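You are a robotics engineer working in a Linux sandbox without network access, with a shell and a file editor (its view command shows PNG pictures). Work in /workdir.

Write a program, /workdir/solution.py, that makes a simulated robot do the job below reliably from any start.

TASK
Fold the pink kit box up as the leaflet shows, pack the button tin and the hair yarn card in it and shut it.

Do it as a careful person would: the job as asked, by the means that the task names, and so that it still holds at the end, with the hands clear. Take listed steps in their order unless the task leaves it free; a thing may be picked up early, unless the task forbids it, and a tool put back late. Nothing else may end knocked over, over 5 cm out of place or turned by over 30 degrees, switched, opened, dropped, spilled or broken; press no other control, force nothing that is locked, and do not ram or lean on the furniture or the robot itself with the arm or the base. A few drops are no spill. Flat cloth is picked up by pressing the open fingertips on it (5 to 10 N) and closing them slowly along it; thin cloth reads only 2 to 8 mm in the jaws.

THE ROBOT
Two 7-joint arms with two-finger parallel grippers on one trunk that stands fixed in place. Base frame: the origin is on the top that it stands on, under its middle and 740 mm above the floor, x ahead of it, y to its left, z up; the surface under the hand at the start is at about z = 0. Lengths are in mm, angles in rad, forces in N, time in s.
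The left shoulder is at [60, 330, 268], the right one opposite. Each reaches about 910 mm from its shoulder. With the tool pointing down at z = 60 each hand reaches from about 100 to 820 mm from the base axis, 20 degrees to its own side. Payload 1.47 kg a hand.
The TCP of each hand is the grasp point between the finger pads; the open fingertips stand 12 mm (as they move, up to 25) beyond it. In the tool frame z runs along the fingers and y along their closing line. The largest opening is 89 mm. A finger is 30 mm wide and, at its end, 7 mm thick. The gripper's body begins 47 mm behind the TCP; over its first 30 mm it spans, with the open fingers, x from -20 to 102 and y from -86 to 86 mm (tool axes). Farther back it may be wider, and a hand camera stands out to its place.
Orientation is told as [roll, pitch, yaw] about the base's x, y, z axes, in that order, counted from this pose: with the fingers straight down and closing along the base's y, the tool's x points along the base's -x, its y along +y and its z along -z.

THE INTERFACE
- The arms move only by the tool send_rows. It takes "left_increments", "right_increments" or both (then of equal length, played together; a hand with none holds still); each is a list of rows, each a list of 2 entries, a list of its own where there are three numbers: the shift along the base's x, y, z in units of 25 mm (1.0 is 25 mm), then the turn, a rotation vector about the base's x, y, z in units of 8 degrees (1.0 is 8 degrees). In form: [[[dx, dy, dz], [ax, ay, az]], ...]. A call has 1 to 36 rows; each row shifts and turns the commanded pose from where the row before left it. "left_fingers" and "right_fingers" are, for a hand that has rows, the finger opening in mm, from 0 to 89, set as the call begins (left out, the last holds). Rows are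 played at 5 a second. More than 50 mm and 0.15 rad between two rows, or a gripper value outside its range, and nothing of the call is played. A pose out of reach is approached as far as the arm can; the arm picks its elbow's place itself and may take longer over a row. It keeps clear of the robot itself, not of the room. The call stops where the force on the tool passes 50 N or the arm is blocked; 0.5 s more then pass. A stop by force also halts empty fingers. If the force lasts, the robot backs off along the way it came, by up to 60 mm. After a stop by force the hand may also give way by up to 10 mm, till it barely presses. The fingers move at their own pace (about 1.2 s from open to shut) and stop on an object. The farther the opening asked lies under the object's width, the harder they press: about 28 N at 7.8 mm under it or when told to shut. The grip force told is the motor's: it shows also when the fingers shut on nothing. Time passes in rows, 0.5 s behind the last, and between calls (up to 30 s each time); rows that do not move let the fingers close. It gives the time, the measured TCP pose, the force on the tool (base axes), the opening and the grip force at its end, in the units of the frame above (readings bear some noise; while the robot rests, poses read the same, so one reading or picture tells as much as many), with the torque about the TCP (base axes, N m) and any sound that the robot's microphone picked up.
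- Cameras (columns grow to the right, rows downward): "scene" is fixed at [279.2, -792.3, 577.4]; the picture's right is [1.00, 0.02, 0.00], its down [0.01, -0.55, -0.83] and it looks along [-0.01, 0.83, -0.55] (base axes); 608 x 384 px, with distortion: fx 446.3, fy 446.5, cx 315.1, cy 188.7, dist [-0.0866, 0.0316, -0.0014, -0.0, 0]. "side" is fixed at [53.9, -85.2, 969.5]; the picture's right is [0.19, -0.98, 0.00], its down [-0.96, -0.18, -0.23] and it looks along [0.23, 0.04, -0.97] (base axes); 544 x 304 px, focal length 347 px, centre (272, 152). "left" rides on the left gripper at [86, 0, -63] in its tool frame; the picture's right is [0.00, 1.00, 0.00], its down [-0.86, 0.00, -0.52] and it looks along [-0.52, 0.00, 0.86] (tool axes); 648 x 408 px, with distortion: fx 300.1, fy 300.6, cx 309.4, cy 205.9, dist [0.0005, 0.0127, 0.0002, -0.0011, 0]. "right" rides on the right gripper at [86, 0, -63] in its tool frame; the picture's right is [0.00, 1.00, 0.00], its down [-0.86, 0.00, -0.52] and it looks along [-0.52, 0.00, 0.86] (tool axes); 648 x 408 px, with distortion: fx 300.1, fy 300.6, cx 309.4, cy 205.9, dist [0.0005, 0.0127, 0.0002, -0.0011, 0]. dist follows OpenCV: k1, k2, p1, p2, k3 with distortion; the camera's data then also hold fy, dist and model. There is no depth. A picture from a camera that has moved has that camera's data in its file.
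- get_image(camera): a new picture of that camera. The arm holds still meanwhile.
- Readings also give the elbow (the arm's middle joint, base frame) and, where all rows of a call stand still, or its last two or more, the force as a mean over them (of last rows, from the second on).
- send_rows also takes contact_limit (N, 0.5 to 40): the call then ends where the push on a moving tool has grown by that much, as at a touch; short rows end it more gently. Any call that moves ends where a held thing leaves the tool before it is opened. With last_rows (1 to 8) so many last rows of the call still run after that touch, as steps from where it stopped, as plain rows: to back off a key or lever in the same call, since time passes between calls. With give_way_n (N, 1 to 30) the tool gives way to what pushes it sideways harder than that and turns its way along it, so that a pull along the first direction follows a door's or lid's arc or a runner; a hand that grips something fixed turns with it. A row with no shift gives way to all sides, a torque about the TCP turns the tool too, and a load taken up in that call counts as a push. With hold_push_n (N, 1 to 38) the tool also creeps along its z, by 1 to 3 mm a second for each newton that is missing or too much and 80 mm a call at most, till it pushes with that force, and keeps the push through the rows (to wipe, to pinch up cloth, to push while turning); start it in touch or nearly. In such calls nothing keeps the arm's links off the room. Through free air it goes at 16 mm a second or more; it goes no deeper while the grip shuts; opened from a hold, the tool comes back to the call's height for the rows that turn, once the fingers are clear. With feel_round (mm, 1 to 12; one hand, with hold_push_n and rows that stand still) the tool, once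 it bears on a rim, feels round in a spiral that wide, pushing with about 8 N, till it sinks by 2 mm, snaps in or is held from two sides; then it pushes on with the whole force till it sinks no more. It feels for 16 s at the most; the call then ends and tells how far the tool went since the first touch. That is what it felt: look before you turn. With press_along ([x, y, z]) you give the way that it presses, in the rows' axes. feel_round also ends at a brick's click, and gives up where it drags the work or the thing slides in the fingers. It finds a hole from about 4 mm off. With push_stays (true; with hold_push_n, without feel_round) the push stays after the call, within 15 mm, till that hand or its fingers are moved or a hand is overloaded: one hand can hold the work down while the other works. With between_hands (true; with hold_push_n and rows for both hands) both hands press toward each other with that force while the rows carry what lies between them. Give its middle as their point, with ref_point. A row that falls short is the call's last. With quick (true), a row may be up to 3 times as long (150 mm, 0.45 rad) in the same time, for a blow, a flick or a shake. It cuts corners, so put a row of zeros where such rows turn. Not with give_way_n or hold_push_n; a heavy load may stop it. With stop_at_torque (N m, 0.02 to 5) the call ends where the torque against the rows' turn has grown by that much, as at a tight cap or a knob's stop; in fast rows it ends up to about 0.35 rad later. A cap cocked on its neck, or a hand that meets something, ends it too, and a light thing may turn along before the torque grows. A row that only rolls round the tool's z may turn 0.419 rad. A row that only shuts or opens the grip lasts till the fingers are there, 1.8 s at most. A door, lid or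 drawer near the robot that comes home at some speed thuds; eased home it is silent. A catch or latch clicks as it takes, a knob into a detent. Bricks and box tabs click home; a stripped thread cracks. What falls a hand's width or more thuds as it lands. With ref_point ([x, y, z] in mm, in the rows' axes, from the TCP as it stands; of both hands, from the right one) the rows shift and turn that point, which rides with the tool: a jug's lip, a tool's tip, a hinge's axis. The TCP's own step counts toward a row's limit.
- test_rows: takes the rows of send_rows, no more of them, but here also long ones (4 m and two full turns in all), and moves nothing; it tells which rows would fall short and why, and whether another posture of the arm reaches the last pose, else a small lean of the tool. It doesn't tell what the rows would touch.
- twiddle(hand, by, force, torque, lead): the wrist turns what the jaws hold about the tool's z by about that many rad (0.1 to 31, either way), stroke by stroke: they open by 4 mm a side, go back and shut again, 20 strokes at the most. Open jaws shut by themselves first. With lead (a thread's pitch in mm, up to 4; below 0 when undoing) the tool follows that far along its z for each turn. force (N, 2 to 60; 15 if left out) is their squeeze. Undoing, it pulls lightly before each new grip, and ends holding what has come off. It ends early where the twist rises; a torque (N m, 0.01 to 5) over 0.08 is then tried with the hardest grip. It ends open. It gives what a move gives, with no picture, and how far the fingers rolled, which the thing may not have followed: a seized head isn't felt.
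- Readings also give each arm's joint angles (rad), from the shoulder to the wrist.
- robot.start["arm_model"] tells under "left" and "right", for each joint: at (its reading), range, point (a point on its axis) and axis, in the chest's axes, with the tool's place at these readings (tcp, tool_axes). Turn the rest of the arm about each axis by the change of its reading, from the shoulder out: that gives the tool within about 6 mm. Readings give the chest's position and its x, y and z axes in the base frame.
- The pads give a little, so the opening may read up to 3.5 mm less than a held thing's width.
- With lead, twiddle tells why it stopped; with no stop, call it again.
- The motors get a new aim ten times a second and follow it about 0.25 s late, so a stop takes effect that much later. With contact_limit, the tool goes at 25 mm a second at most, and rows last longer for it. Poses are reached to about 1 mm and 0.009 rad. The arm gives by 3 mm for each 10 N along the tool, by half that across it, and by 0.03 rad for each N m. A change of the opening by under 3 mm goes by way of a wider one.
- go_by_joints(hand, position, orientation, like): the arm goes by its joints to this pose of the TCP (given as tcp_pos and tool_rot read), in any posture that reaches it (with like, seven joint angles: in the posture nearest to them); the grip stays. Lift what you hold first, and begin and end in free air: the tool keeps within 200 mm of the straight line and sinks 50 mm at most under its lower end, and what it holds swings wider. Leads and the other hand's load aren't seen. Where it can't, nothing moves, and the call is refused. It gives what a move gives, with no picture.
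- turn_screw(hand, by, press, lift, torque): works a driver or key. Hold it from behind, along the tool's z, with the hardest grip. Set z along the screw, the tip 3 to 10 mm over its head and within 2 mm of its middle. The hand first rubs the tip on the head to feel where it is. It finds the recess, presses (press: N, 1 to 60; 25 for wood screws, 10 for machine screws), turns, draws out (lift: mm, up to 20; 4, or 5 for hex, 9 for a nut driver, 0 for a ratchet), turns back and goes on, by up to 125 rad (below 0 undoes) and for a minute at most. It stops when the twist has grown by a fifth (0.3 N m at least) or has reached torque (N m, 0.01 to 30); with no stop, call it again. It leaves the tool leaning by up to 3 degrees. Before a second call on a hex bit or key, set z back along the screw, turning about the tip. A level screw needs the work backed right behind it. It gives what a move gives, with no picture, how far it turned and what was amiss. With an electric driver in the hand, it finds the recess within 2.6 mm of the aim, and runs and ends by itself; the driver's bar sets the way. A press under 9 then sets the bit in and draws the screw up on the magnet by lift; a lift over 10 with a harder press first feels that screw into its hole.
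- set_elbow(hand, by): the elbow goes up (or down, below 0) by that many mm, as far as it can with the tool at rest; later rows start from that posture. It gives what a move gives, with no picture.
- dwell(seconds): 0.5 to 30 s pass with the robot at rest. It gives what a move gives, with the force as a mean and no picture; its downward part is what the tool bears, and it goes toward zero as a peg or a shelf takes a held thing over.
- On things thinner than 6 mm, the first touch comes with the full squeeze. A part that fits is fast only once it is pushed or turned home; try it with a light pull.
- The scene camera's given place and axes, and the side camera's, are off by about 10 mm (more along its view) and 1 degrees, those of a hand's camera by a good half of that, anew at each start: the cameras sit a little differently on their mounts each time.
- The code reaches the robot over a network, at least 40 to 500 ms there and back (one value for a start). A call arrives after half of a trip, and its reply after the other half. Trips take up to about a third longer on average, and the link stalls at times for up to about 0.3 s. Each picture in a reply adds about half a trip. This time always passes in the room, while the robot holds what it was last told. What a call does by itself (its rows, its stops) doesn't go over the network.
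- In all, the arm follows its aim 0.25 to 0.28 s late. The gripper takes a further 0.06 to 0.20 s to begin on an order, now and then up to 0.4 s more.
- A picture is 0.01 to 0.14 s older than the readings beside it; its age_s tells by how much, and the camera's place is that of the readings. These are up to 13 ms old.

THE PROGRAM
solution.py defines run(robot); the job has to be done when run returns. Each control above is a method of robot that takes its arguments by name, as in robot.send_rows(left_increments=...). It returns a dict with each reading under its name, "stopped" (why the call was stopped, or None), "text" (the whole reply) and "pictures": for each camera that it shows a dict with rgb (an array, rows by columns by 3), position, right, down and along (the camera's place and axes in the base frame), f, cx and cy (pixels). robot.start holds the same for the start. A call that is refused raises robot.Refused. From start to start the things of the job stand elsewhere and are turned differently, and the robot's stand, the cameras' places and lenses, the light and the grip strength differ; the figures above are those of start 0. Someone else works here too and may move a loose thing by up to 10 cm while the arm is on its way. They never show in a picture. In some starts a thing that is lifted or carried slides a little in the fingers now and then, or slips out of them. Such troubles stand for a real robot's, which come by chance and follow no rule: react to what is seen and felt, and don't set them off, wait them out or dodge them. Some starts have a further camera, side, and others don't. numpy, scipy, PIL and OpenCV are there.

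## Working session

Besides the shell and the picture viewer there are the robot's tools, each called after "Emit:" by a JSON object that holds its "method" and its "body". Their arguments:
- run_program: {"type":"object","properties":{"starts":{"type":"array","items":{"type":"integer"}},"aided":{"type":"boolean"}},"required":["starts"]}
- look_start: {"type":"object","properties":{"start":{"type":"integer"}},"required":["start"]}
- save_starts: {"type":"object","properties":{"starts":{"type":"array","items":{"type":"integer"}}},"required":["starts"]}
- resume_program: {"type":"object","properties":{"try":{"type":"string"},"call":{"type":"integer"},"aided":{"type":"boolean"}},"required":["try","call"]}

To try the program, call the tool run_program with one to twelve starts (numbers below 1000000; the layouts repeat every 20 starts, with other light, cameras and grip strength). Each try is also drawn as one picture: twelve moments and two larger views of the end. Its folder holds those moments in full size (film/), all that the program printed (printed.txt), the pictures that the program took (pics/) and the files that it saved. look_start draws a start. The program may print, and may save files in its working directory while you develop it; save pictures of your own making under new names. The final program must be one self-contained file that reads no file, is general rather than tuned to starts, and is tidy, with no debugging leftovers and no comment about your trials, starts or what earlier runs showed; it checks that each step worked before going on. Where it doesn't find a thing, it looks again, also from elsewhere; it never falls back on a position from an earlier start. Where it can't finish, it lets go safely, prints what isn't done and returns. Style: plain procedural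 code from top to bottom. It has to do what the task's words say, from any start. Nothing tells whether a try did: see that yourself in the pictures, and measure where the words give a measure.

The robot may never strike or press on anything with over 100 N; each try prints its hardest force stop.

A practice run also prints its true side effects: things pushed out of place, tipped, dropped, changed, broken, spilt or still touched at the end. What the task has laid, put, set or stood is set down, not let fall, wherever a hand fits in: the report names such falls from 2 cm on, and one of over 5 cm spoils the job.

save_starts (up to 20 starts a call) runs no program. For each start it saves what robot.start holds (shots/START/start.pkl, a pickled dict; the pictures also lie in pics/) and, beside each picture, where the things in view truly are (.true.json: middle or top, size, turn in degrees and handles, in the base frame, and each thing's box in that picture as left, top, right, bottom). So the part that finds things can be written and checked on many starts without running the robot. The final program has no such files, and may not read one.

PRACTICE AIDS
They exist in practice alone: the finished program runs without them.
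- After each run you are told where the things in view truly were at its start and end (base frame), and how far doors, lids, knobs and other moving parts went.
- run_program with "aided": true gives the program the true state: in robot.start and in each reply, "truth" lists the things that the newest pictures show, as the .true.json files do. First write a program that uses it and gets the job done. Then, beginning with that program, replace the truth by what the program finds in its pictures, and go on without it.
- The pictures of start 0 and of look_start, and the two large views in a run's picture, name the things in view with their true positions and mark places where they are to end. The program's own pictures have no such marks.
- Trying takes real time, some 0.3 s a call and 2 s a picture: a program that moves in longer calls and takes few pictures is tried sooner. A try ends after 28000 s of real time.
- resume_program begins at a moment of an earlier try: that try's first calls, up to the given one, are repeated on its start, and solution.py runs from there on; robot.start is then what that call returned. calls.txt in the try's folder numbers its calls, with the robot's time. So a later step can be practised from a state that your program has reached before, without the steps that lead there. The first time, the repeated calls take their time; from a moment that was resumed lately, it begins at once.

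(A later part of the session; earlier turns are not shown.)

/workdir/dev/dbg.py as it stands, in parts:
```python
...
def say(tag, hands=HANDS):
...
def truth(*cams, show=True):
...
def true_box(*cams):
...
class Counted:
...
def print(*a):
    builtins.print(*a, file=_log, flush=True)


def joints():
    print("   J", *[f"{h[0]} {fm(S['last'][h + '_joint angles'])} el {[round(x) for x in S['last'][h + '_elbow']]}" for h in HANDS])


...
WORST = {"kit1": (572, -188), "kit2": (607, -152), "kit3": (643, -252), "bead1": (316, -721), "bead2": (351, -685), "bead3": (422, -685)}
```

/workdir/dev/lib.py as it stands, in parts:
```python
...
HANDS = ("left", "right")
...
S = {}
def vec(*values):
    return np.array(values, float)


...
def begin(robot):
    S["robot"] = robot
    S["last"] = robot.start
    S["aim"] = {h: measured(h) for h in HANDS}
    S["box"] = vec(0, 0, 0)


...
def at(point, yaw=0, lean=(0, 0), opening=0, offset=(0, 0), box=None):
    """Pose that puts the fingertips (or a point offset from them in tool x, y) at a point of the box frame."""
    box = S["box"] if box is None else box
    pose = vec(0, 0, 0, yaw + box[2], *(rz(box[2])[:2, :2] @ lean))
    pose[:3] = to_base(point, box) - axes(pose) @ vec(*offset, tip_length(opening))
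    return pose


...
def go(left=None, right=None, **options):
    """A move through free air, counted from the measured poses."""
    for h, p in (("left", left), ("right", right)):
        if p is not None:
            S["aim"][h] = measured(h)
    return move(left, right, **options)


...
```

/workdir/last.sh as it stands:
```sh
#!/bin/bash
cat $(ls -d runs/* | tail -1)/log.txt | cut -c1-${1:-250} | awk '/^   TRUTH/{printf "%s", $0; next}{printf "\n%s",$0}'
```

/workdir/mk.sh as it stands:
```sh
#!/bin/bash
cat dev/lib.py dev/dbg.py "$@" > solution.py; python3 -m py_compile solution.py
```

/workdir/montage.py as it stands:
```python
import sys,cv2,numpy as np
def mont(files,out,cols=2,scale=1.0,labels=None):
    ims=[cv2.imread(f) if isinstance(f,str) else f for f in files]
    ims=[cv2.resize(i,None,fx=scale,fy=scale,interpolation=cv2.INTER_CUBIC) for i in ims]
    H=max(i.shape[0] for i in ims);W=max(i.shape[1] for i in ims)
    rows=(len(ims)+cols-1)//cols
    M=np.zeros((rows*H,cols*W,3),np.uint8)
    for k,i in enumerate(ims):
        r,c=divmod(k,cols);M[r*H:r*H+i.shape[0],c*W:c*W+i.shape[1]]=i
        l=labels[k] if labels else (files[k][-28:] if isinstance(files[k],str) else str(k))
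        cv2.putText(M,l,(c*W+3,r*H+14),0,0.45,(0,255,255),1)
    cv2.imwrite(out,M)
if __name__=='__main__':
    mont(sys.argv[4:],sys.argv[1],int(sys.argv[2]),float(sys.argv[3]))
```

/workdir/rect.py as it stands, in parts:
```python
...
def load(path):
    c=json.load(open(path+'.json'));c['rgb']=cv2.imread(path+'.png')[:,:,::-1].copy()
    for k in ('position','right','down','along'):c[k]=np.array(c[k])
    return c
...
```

```bash
cd /workdir; ./last.sh 260
```

```text
   TRUTH [245.0, -7.0, 2.0] -150.0 0 bw=36.5 fw=89.4 iw=96.2 lbe=85.9 llw=86.6 ls=90.2 lf=88.0 rlw=86.4 rs=90.2 wt=82.8
   BOX 245.0 -7.0 30.0
   J l -0.1 -0.9 1.2 2.7 0.9 1.2 0.9 el [-157, 254, 459] r 0.7 -0.4 -0.9 2.3 -0.0 1.3 -2.3 el [27, -409, 555]
[352] gripped | l 0.5 74.4 18.1 e 0.6 1.1 -0.4 F -0.3 0.1 -0.1 w9.6 g27.7 | r -70.4 -393.9 188.7 e -2.2 0.8 -1.3 F -0.1 -0.0 0.1     TRUTH [245.0, -6.0, 2.0] -150.0 0 iw=98.0 rbe=86.7
[353] moved | l 7.1 -45.1 18.9 e -1.8 -0.7 -1.2 F 0.1 0.5 0.0 w9.6 g27.8 | r -70.4 -393.9 188.7 e -2.2 0.8 -1.3 F 0.3 0.5 0.3     TRUTH [299.0, -111.0, 2.0] -160.0 0 bw=35.1 lfe=89.6 wt=80.7
   BOX 299.0 -111.0 20.0
[360] hold | l 23.6 79.2 47.7 e -0.7 -1.5 -10.8 F -2.6 1.6 12.1 | r -16.3 -284.0 188.8 e -2.4 0.4 -1.2 F 0.1 -0.2 0.0     TRUTH [299.0, -112.0, 2.0] -160.0 0 fw=90.5
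   J l -0.8 -0.7 1.6 2.5 1.6 1.1 1.7 el [-41, 154, 482] r 0.7 -0.4 -0.9 2.3 -0.0 1.3 -2.3 el [27, -406, 555]
corner 24.4 65.3 53.5
[361] under | l 23.7 79.1 47.7 e -0.6 -1.5 -10.8 F -2.8 1.6 13.9 | r -13.3 -238.1 62.8 e 2.0 -0.1 0.3 F 0.8 -0.3 0.0     TRUTH [300.0, -112.0, 2.0] -160.0 0 
   J l -0.8 -0.7 1.6 2.5 1.6 1.1 1.7 el [-41, 154, 482] r 0.7 0.1 -1.0 2.5 0.5 1.1 -2.5 el [127, -330, 555]
[362] raise 35 | l 23.8 79.1 47.7 e -0.5 -1.5 -10.8 F -3.0 1.7 14.1 | r -16.1 -221.6 83.9 e -0.8 -0.1 -0.7 F 0.0 0.1 0.4     TRUTH bw=39.2
[363] raise 50 | l 23.8 79.2 47.7 e -0.4 -1.4 -10.8 F -2.5 1.2 14.3 | r -15.4 -193.3 115.5 e -0.1 0.5 -0.0 F 0.3 1.4 -0.8     TRUTH bw=50.6 lbe=87.1 lid=1.6
[364] raise 65 | l 23.9 79.2 47.7 e -0.3 -1.5 -10.8 F -2.4 1.8 14.5 | r -15.8 -158.8 138.9 e -0.5 -0.2 0.5 F -0.3 0.3 0.5     TRUTH bw=63.1 lid=3.1 rbe=88.0
[365] raise 80 | l 24.0 79.2 47.7 e -0.3 -1.5 -10.8 F -2.8 2.6 15.3 | r -15.8 -120.3 151.7 e -0.4 -1.4 0.4 F 0.4 -0.0 -0.2     TRUTH bw=76.3 lid=4.9 rbe=88.8
[366] raise 90 | l 24.0 79.1 47.7 e -0.3 -1.5 -10.8 F -1.5 2.1 13.7 | r -15.7 -89.9 153.3 e -0.3 1.3 -0.7 F 0.4 -0.6 0.8     TRUTH [300.0, -112.0, 2.0] -161.0 0 bw=86.3 lid=6.3 rbe=89.4
[367] raise 96 | l 24.0 79.1 47.7 e -0.3 -1.5 -10.8 F -1.6 2.2 15.0 | r -13.5 -74.4 153.1 e 1.9 0.0 -0.2 F -1.3 -0.9 -0.6     TRUTH bw=90.5 lid=8.1
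[368] shut 108 | l 23.6 79.3 47.6 e -0.2 -1.4 -10.9 F -2.0 2.4 14.5 | r -15.3 -57.1 149.2 e -0.1 -0.8 0.4 F -0.0 -0.8 0.5     TRUTH lid=17.1
[369] shut 120 | l 23.6 79.3 47.6 e -0.2 -1.3 -10.9 F -1.6 2.4 14.7 | r -15.7 -33.8 140.3 e -0.3 1.2 -0.5 F 0.7 -0.6 0.2     TRUTH lid=30.2
[370] shut 130 | l 23.7 79.0 47.6 e -0.1 -1.5 -10.9 F -1.6 2.2 14.7 | r -15.1 -19.9 131.2 e 0.1 -0.7 0.6 F -0.3 -0.9 0.5     TRUTH lid=39.2
[371] shut 140 | l 23.5 79.0 47.7 e -0.2 -1.6 -10.8 F -2.0 2.3 14.3 | r -14.6 -4.7 117.2 e 0.5 0.6 -0.6 F 0.5 -1.1 0.5     TRUTH llw=87.8 lid=50.1 rlw=87.8
[372] shut 147 | l 23.6 79.2 47.7 e -0.2 -1.6 -10.8 F -1.2 2.1 14.1 | r -16.2 2.3 107.3 e -1.0 -0.4 -0.3 F 0.1 -0.2 1.2     TRUTH lid=56.7
[373] shut 153 | l 23.7 79.1 47.7 e -0.1 -1.7 -10.8 F -1.7 1.8 14.2 | r -15.7 8.9 98.2 e -0.5 0.2 0.1 F 0.7 -0.1 0.9     TRUTH lid=62.6
[374] shut 158 | l 23.6 79.2 47.7 e -0.1 -1.7 -10.8 F -1.4 2.0 14.2 | r -15.0 12.4 89.8 e 0.2 -0.2 0.2 F -0.5 -0.1 1.6     TRUTH lid=67.4 lf=90.1
[375] shut 161 | l 23.5 79.3 47.7 e -0.2 -1.6 -10.8 F -1.2 2.4 14.3 | r -14.2 15.6 85.2 e 0.9 0.7 0.8 F 0.3 -2.0 2.1     TRUTH lid=70.2 lf=97.1
[376] shut 164 | l 23.7 79.1 47.7 e -0.1 -1.6 -10.8 F -1.2 2.0 14.4 | r -15.7 16.5 79.0 e -0.7 -0.3 -0.2 F -0.3 -0.3 0.7     TRUTH lid=73.8 lf=99.6
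  NEAR {'hands': (6, 'row 3/4', [[0, -16, -95], [88, 0, -68]])}
[377] shut 167 | l 23.6 79.1 47.7 e -0.1 -1.7 -10.8 F -1.2 1.9 14.3 | r -15.0 18.3 73.9 e -0.0 0.1 0.2 F -0.0 -0.7 0.7     TRUTH lid=76.6
  NEAR {'hands': (1, 'row 1/4', [[0, -28, -68], [88, 0, -68]])}
[378] shut 170 | l 23.7 79.2 47.7 e 0.0 -1.6 -10.8 F -1.2 1.4 14.3 | r -14.8 19.5 68.2 e 0.4 0.3 -0.0 F -0.1 -0.0 1.4     TRUTH lid=79.9 lf=98.2
  NEAR {'hands': (-5, 'row 1/4', [[0, -28, -68], [88, 0, -68]])}
[379] shut 173 | l 23.6 79.2 47.7 e 0.0 -1.6 -10.8 F -1.2 1.9 13.8 | r -15.7 20.7 62.3 e -0.6 0.1 -0.4 F 0.5 -0.8 1.9     TRUTH lid=83.0
corner 24.4 65.3 53.4
  NEAR {'hands': (-6, 'row 1/9', [[0, -28, -68], [88, 0, -68]])}   TRUTH fw=89.5 lbe=89.7 lf=95.0
[383] shut 176 | r -15.2 21.1 57.9 e -0.2 0.2 0.1 F 0.1 -0.4 0.7     TRUTH lid=85.7 lf=93.7
[384] shut 178 | r -15.0 21.3 54.6 e -0.1 0.1 0.7 F 0.1 0.3 0.7     TRUTH lid=87.5 lf=92.4
[385] shut 180 | r -15.2 20.8 49.9 e -0.2 -0.5 -0.1 F 0.6 0.3 0.7     TRUTH lid=90.1 lf=90.1
[386] shut 181 | r -14.7 21.2 48.2 e 0.3 -0.0 0.2 F -0.6 -0.3 1.1     TRUTH lid=91.1 lf=89.3
[387] shut 182 | r -14.5 21.4 46.0 e 0.6 0.0 -0.0 F -0.6 -0.6 2.3     TRUTH lid=92.4 lf=88.6
[388] off | l 42.3 141.2 81.4 e -1.4 1.7 -6.2 F -0.1 0.1 -0.0 | r -14.8 22.1 55.5 e 0.3 0.7 -0.5 F -0.1 -0.4 0.4     TRUTH bw=87.9 lid=91.4
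[389] off | l 42.3 141.2 81.4 e -1.4 1.7 -6.2 F -0.4 -0.2 -0.1 | r -14.9 20.8 105.7 e 0.1 -0.6 -0.3 F -0.5 -0.3 0.4     TRUTH    TRUTH 
```

View /workdir/runs/036_start7/film.png

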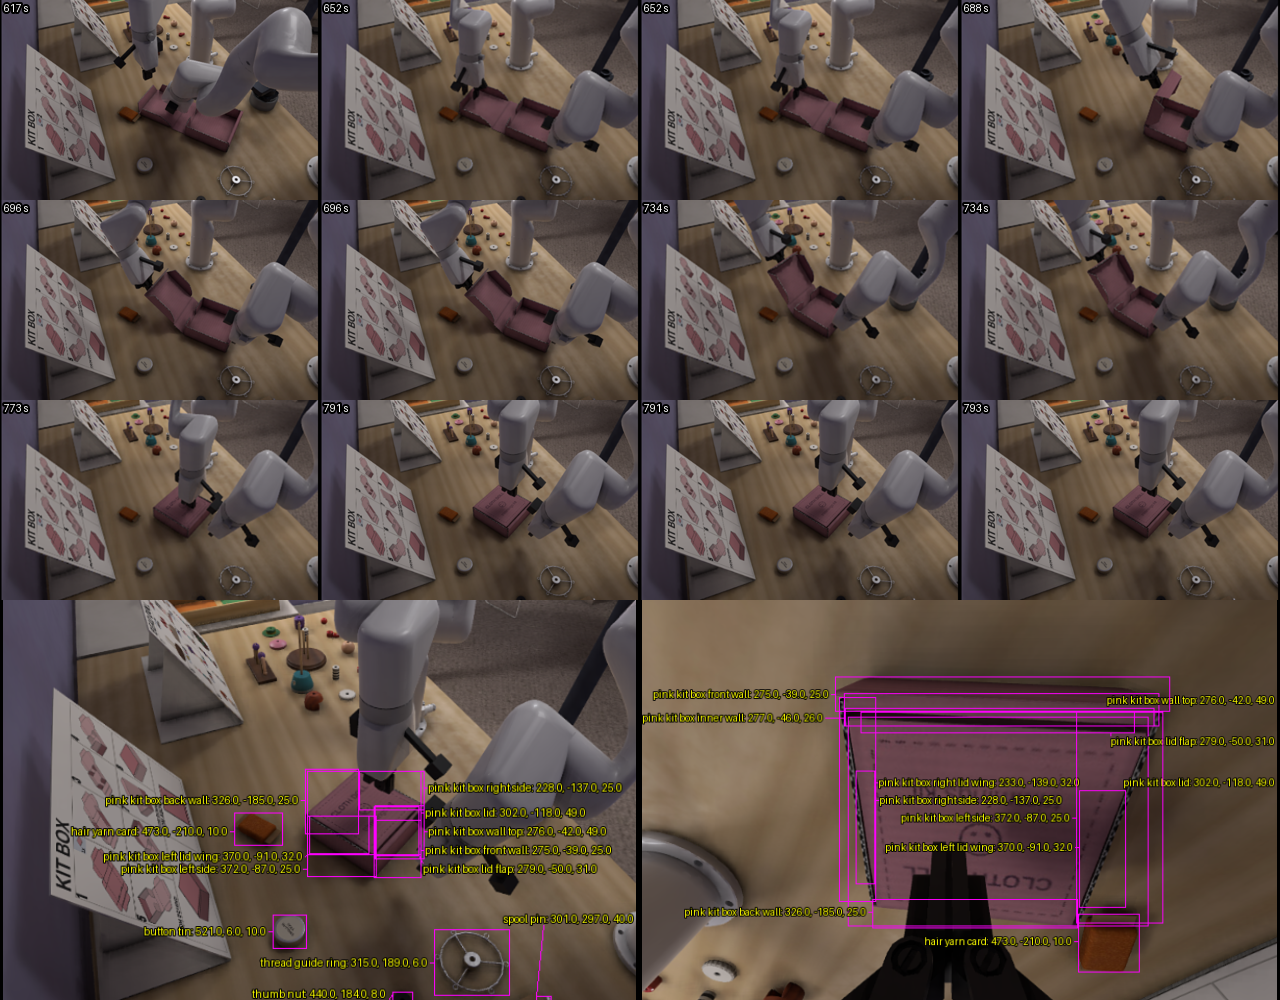

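```bash
cd /workdir
cat rect.py; ls shots/0 shots/0/pics; python3 -c "
import json;d=json.load(open('shots/0/pics/000_left.json'));print(d)
import pickle;s=pickle.load(open('shots/0/start.pkl','rb'));print(s.keys());print({k:(v if k!='rgb' else v.shape) for k,v in s['pictures']['left'].items()})
print(json.dumps(s['arm_model']['left'])[:1500])"
```

```text
import json,cv2,numpy as np
def load(path):
    c=json.load(open(path+'.json'));c['rgb']=cv2.imread(path+'.png')[:,:,::-1].copy()
    for k in ('position','right','down','along'):c[k]=np.array(c[k])
    return c
def project(c,P):
    d=P-c['position'];z=d@c['along'];x=d@c['right']/z;y=d@c['down']/z
    k1,k2,p1,p2,k3=c.get('dist',[0]*5);r=x*x+y*y;g=1+k1*r+k2*r*r+k3*r**3
    return np.stack([c['f']*(x*g+2*p1*x*y+p2*(r+2*x*x))+c['cx'],c.get('fy',c['f'])*(y*g+p1*(r+2*y*y)+2*p2*x*y)+c['cy']],-1)
def rect(c,centre,yaw,xr,yr,s,z=3):
    a=np.radians(yaw);X,Y=np.meshgrid(np.arange(xr[0],xr[1],1/s),np.arange(yr[0],yr[1],1/s),indexing='ij')
    P=np.stack([centre[0]+X*np.cos(a)-Y*np.sin(a),centre[1]+X*np.sin(a)+Y*np.cos(a),X*0+z],-1)
    u=project(c,P).astype(np.float32)
    return cv2.remap(c['rgb'],u[...,0],u[...,1],cv2.INTER_CUBIC)
shots/0:
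pics
start.pkl

shots/0/pics:
000_left.json
000_left.png
000_left.true.json
000_right.json
000_right.png
000_right.true.json
000_scene.json
000_scene.png
000_scene.true.json
000_side.json
000_side.png
000_side.true.json
{'position': [356.4, 134.6, 299.9], 'right': [0.0003, 1.0, 0.0006], 'down': [0.8561, -0.0006, 0.517], 'along': [0.517, 0.0003, -0.8561], 'f': 300.1, 'cx': 309.4, 'cy': 205.9, 'fy': 300.6, 'dist': [0.0005, 0.0127, 0.0002, -0.0011, 0], 'model': 'radial', 'age_s': 0.03}
dict_keys(['stopped', 'text', 'time', 'left_tcp_pos', 'left_tool_rot', 'left_wrist_force', 'left_moment', 'left_grip_width', 'left_finger_force', 'left_joint angles', 'left_elbow', 'right_tcp_pos', 'right_tool_rot', 'right_wrist_force', 'right_moment', 'right_grip_width', 'right_finger_force', 'right_joint angles', 'right_elbow', 'chest position', 'chest axes', 'pictures', 'arm_model'])
{'position': array([356.4, 134.6, 299.9]), 'right': array([3.e-04, 1.e+00, 6.e-04]), 'down': array([ 8.561e-01, -6.000e-04,  5.170e-01]), 'along': array([ 5.170e-01,  3.000e-04, -8.561e-01]), 'f': 300.1, 'cx': 309.4, 'cy': 205.9, 'fy': 300.6, 'dist': array([ 0.0005,  0.0127,  0.0002, -0.0011,  0.    ]), 'model': 'radial', 'age_s': 0.03, 'rgb': (408, 648, 3)}
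{"at": [0.79901, -0.14608, -0.31276, 2.16456, -0.04992, 1.11684, -2.63056], "range": [[-3.05433, 3.05433], [-2.02458, 2.05949], [-3.05433, 3.05433], [-0.05236, 3.15905], [-3.05433, 3.05433], [-1.65806, 3.10669], [-3.05433, 3.05433]], "point": [[60.0, 330.0, 0.0], [60.0, 330.0, 0.0], [30.2, 360.6, 289.9], [76.3, 336.4, 297.2], [376.2, 172.6, 216.5], [376.2, 172.6, 216.5], [442.5, 135.4, 119.5]], "axis": [[0.0, 0.0, -1.0], [0.7166, 0.6975, 0.0], [0.1016, -0.1044, -0.9893], [0.4696, 0.8818, -0.0448], [-0.7838, 0.4397, 0.4387], [0.4892, 0.8721, 0.0], [0.0001, -0.0001, 1.0]], "slides": [false, false, false, false, false, false, false], "tcp": [442.5, 135.4, -30.3], "tool_axes": [[-1.0, 0.0002, 0.0001], [0.0002, 1.0, 0.0001], [-0.0001, 0.0001, -1.0]]}
```

```bash
cd /workdir; python3 montage.py v/a.png 5 0.55 $(for i in $(seq 0 19); do echo shots/$i/pics/000_right.png; done)
python3 - <<'EOF'
import json,glob
for s in range(20):
    T={}
    for f in glob.glob(f'shots/{s}/pics/*.true.json'):
        d=json.load(open(f))
        for t in (d if isinstance(d,list) else d.get('things',d)): T[t['name']]=t
    g=lambda n:(T[n]['centre'][:2],T[n].get('yaw')) if n in T else None
    import pickle;st=pickle.load(open(f'shots/{s}/start.pkl','rb'))
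    b=g('pink kit box')
    print(s,b[0],b[1]%360-180,'tin',g('button tin')[0],'card',g('hair yarn card'),'lf',g('kit box leaflet')[0],[round(x) for x in st['left_tcp_pos']],[round(x) for x in st['right_tcp_pos']],list(st['pictures']))
EOF
```

```text
0 [216.0, 17.0] -17.0 tin [448.0, 39.0] card ([381.0, -122.0], -110.0) lf [607.0, -152.0] [443, 135, 238] [435, -157, 262] ['scene', 'right', 'left', 'side']
1 [259.0, -133.0] 2.0 tin [468.0, -77.0] card ([438.0, -265.0], -79.0) lf [643.0, -252.0] [503, 12, 335] [422, -482, 294] ['scene', 'right', 'left', 'side']Traceback (most recent call last):
  File "<stdin>", line 10, in <module>
TypeError: 'NoneType' object is not subscriptable
```

View /workdir/v/a.png

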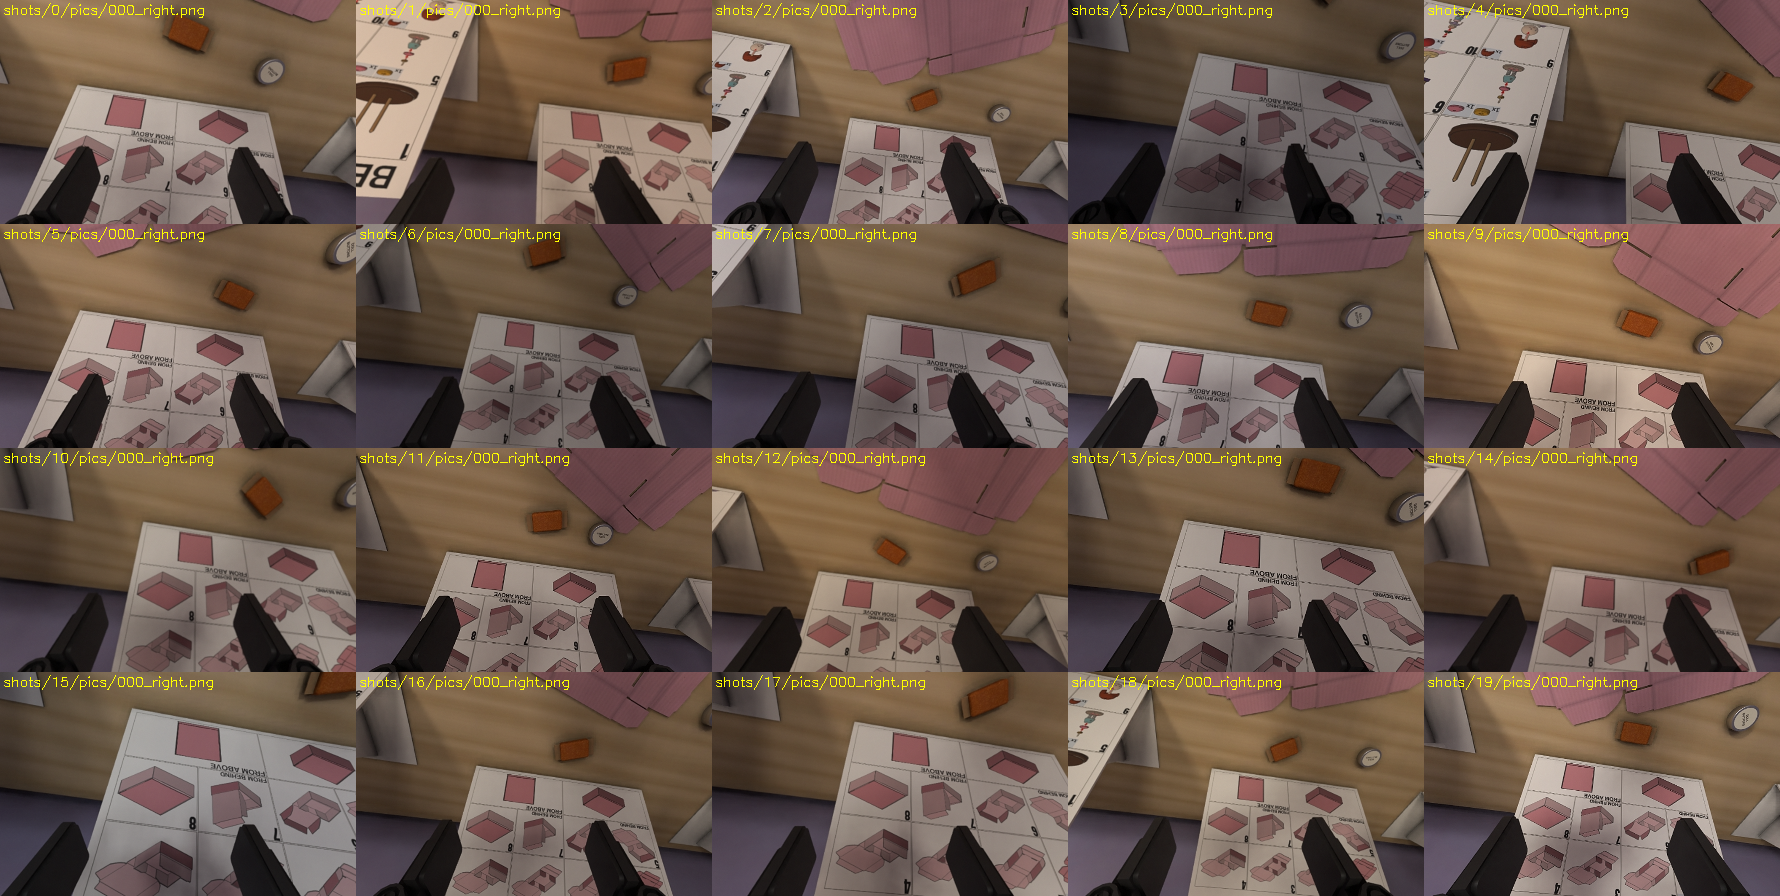

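```bash
cd /workdir; cat > layouts.py <<'EOF'
import json,glob,pickle,numpy as np
L={}
for s in range(20):
    T={}
    for f in glob.glob(f'shots/{s}/pics/*.true.json'):
        d=json.load(open(f))
        for t in (d if isinstance(d,list) else d.get('things',d)): T[t['name']]=t
    L[s]=T
if __name__=='__main__':
  for s,T in L.items():
    g=lambda n:[round(x) for x in (*T[n]['centre'][:2],T[n].get('yaw',0))] if n in T else None
    st=pickle.load(open(f'shots/{s}/start.pkl','rb'))
    b=g('pink kit box') or g('pink kit box inside')
    print(s,b and (b[:2],b[2]%360-180),'tin',g('button tin'),'card',g('hair yarn card'),'lf',g('kit box leaflet')[:2],[round(x) for x in st['left_tcp_pos']],[round(x) for x in st['right_tcp_pos']],np.round(st['left_tool_rot'],1)+0,np.round(st['right_tool_rot'],1)+0,len(st['pictures']))
EOF
python3 layouts.py; python3 - <<'EOF'
import sys;sys.path.insert(0,'/workdir')
from layouts import L
for n,t in L[0].items():
    if 'kit box' not in n or n=='pink kit box': print(n,t['centre'],t.get('size'))
print(L[0]['pink kit box inner wall'])
print(L[0]['hair yarn card'], L[0]['button tin'])
EOF
```

```text
0 ([216, 17], -17) tin [448, 39, -126] card [381, -122, -110] lf [607, -152] [443, 135, 238] [435, -157, 262] [0. 0. 0.] [0. 0. 0.] 4
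1 ([259, -133], 2) tin [468, -77, -124] card [438, -265, -79] lf [643, -252] [503, 12, 335] [422, -482, 294] [0. 0. 0.] [0. 0. 0.] 4
pink kit box [216.0, 17.0, 2.0] [153.0, 153.0, 3.0]
button tin [448.0, 39.0, 10.0] [49.0, 49.0, 19.0]
hair yarn card [381.0, -122.0, 10.0] [85.0, 40.0, 19.0]
thumb nut [370.0, 255.0, 8.0] [27.0, 27.0, 16.0]
white mast rod [428.0, 337.0, 53.0] [17.0, 17.0, 96.0]
thick mast rod [374.0, 345.0, 54.0] [19.0, 19.0, 97.0]
spool pin [320.0, 354.0, 40.0] [8.0, 8.0, 70.0]
{'name': 'pink kit box inner wall', 'centre': [261.0, 164.0, 2.0], 'handles': [[266.0, 178.0, 2.0]], 'moves': 'turns', 'axis': [0.96, -0.29, 0.0], 'pivot': [254.0, 142.0, 2.0], 'now': 0.0, 'shut_open': [90.0, 0.0], 'box': [318, -7, 350, 2]}
{'name': 'hair yarn card', 'centre': [381.0, -122.0, 10.0], 'size': [85.0, 40.0, 19.0], 'yaw': -110.0, 'tilt': 0, 'foot_top_z': [0.0, 19.0], 'box': [-38, 16, 73, 98]} {'name': 'button tin', 'centre': [448.0, 39.0, 10.0], 'size': [49.0, 49.0, 19.0], 'yaw': -126.0, 'tilt': 0, 'foot_top_z': [0.0, 19.0], 'box': [187, 110, 241, 162]}Traceback (most recent call last):
  File "/workdir/layouts.py", line 14, in <module>
    print(s,b and (b[:2],b[2]%360-180),'tin',g('button tin'),'card',g('hair yarn card'),'lf',g('kit box leaflet')[:2],[round(x) for x in st['left_tcp_pos']],[round(x) for x in st['right_tcp_pos']],np.round(st['left_tool_rot'],1)+0,np.round(st['right_tool_rot'],1)+0,len(st['pictures']))
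                                                                                             ~~~~~~~~~~~~~~~~~~~~^^^^
TypeError: 'NoneType' object is not subscriptable
```

```bash
cd /workdir; sed -i "s/g('kit box leaflet')\[:2\]/(g('kit box leaflet') or [])[:2]/" layouts.py; python3 layouts.py | sed 's/\[0. 0. 0.\] //g'
```

```text
0 ([216, 17], -17) tin [448, 39, -126] card [381, -122, -110] lf [607, -152] [443, 135, 238] [435, -157, 262] 4
1 ([259, -133], 2) tin [468, -77, -124] card [438, -265, -79] lf [643, -252] [503, 12, 335] [422, -482, 294] 4
2 ([285, -44], 14) tin [530, 62, 52] card [492, -146, -65] lf [] [374, 117, 305] [386, -256, 323] 4
3 ([173, -74], -32) tin [429, 6, -98] card [323, -167, -125] lf [572, -188] [384, 76, 286] [463, -310, 281] 4
4 ([281, -170], -34) tin [481, -16, -95] card [463, -220, -112] lf [] [462, 29, 295] [421, -483, 256] 4
5 ([208, -78], 14) tin [364, 157, 30] card [446, -17, -112] lf [607, -152] [368, 133, 336] [437, -152, 273] 4
6 ([256, 39], -43) tin [434, 7, -99] card [344, -187, -75] lf [607, -152] [444, 131, 276] [403, -227, 325] 4
7 ([283, -113], -14) tin [521, 6, 100] card [473, -210, -64] lf [678, -223] [386, 67, 305] [495, -380, 265] 4
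8 ([289, 3], 3) tin [488, 99, 29] card [484, -70, -103] lf [678, -152] [432, 165, 254] [442, -137, 246] 4
9 ([330, 5], -27) tin [525, 47, 41] card [482, -102, -108] lf [678, -152] [441, 141, 248] [425, -182, 243] 4
10 ([185, -101], 10) tin [390, 6, -73] card [396, -154, -131] lf [572, -188] [388, 52, 288] [424, -324, 264] 4
11 ([302, -4], -37) tin [469, -29, -99] card [441, -148, -84] lf [643, -188] [373, 119, 308] [421, -193, 289] 4
12 ([302, -106], -16) tin [517, 5, 136] card [491, -230, -124] lf [] [390, 33, 280] [385, -257, 309] 4
13 ([246, -44], -32) tin [458, 49, 34] card [408, -122, -101] lf [607, -152] [444, 132, 252] [474, -246, 243] 4
14 ([292, -157], -34) tin [453, 79, 11] card [538, -70, -67] lf [678, -223] [389, 45, 277] [429, -318, 253] 4
15 ([302, -9], -31) tin [506, 140, -28] card [508, -44, -85] lf [678, -152] [424, 186, 247] [598, -288, 239] 4
16 ([233, -67], -25) tin [364, 148, 110] card [438, -121, -79] lf [607, -152] [370, 130, 316] [403, -227, 296] 4
17 ([224, -74], -7) tin [396, 79, 34] card [405, -143, -67] lf [572, -188] [541, 84, 342] [473, -330, 276] 4
18 ([198, -48], 10) tin [446, 59, -86] card [427, -160, -66] lf [607, -152] [454, 87, 267] [373, -275, 341] 4
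19 ([245, -42], 15) tin [398, 97, 24] card [428, -116, -99] lf [607, -152] [362, 148, 340] [417, -201, 317] 4
```

```bash
cd /workdir; cat > dev/c1.py <<'EOF'

BASE = vec(0, 0, 0)
PARK = {"left": vec(400, 280, 290, 0, 0, 0), "right": vec(400, -380, 290, 0, 0, 0)}
VIEWS = {"left": [((330, -50, 230), 0, (31, 0)), ((460, -40, 230), 0, (20, 0)), ((330, -90, 170), 90, (0, 0)), ((360, 0, 150), 180, (0, 0)), ((300, 10, 190), 270, (0, 0))],
         "right": [((330, -90, 230), 0, (31, 0)), ((300, -20, 170), -90, (0, 0)), ((360, -120, 150), -180, (0, 0)), ((330, -120, 190), -270, (0, 0))]}


def run(robot):
    begin(Counted(robot))
    S["leaflets"] = WORST
    go(left=PARK["left"], right=PARK["right"], fingers={"left": 0, "right": 0}, step=45, swing=8)
    for hand in HANDS:
        for point, yaw, lean in VIEWS[hand]:
            go(**{hand: at(point, yaw, lean)}, step=45, swing=8, rest=1); say("view", [hand]); joints()
            truth(hand)
        go(**{hand: [at((340, 50 if hand == "left" else -120, 250), 0), PARK[hand]]}, step=45, swing=8); joints()
    true_box('scene')
EOF
./mk.sh dev/c1.py
```

```text
(no output)
```

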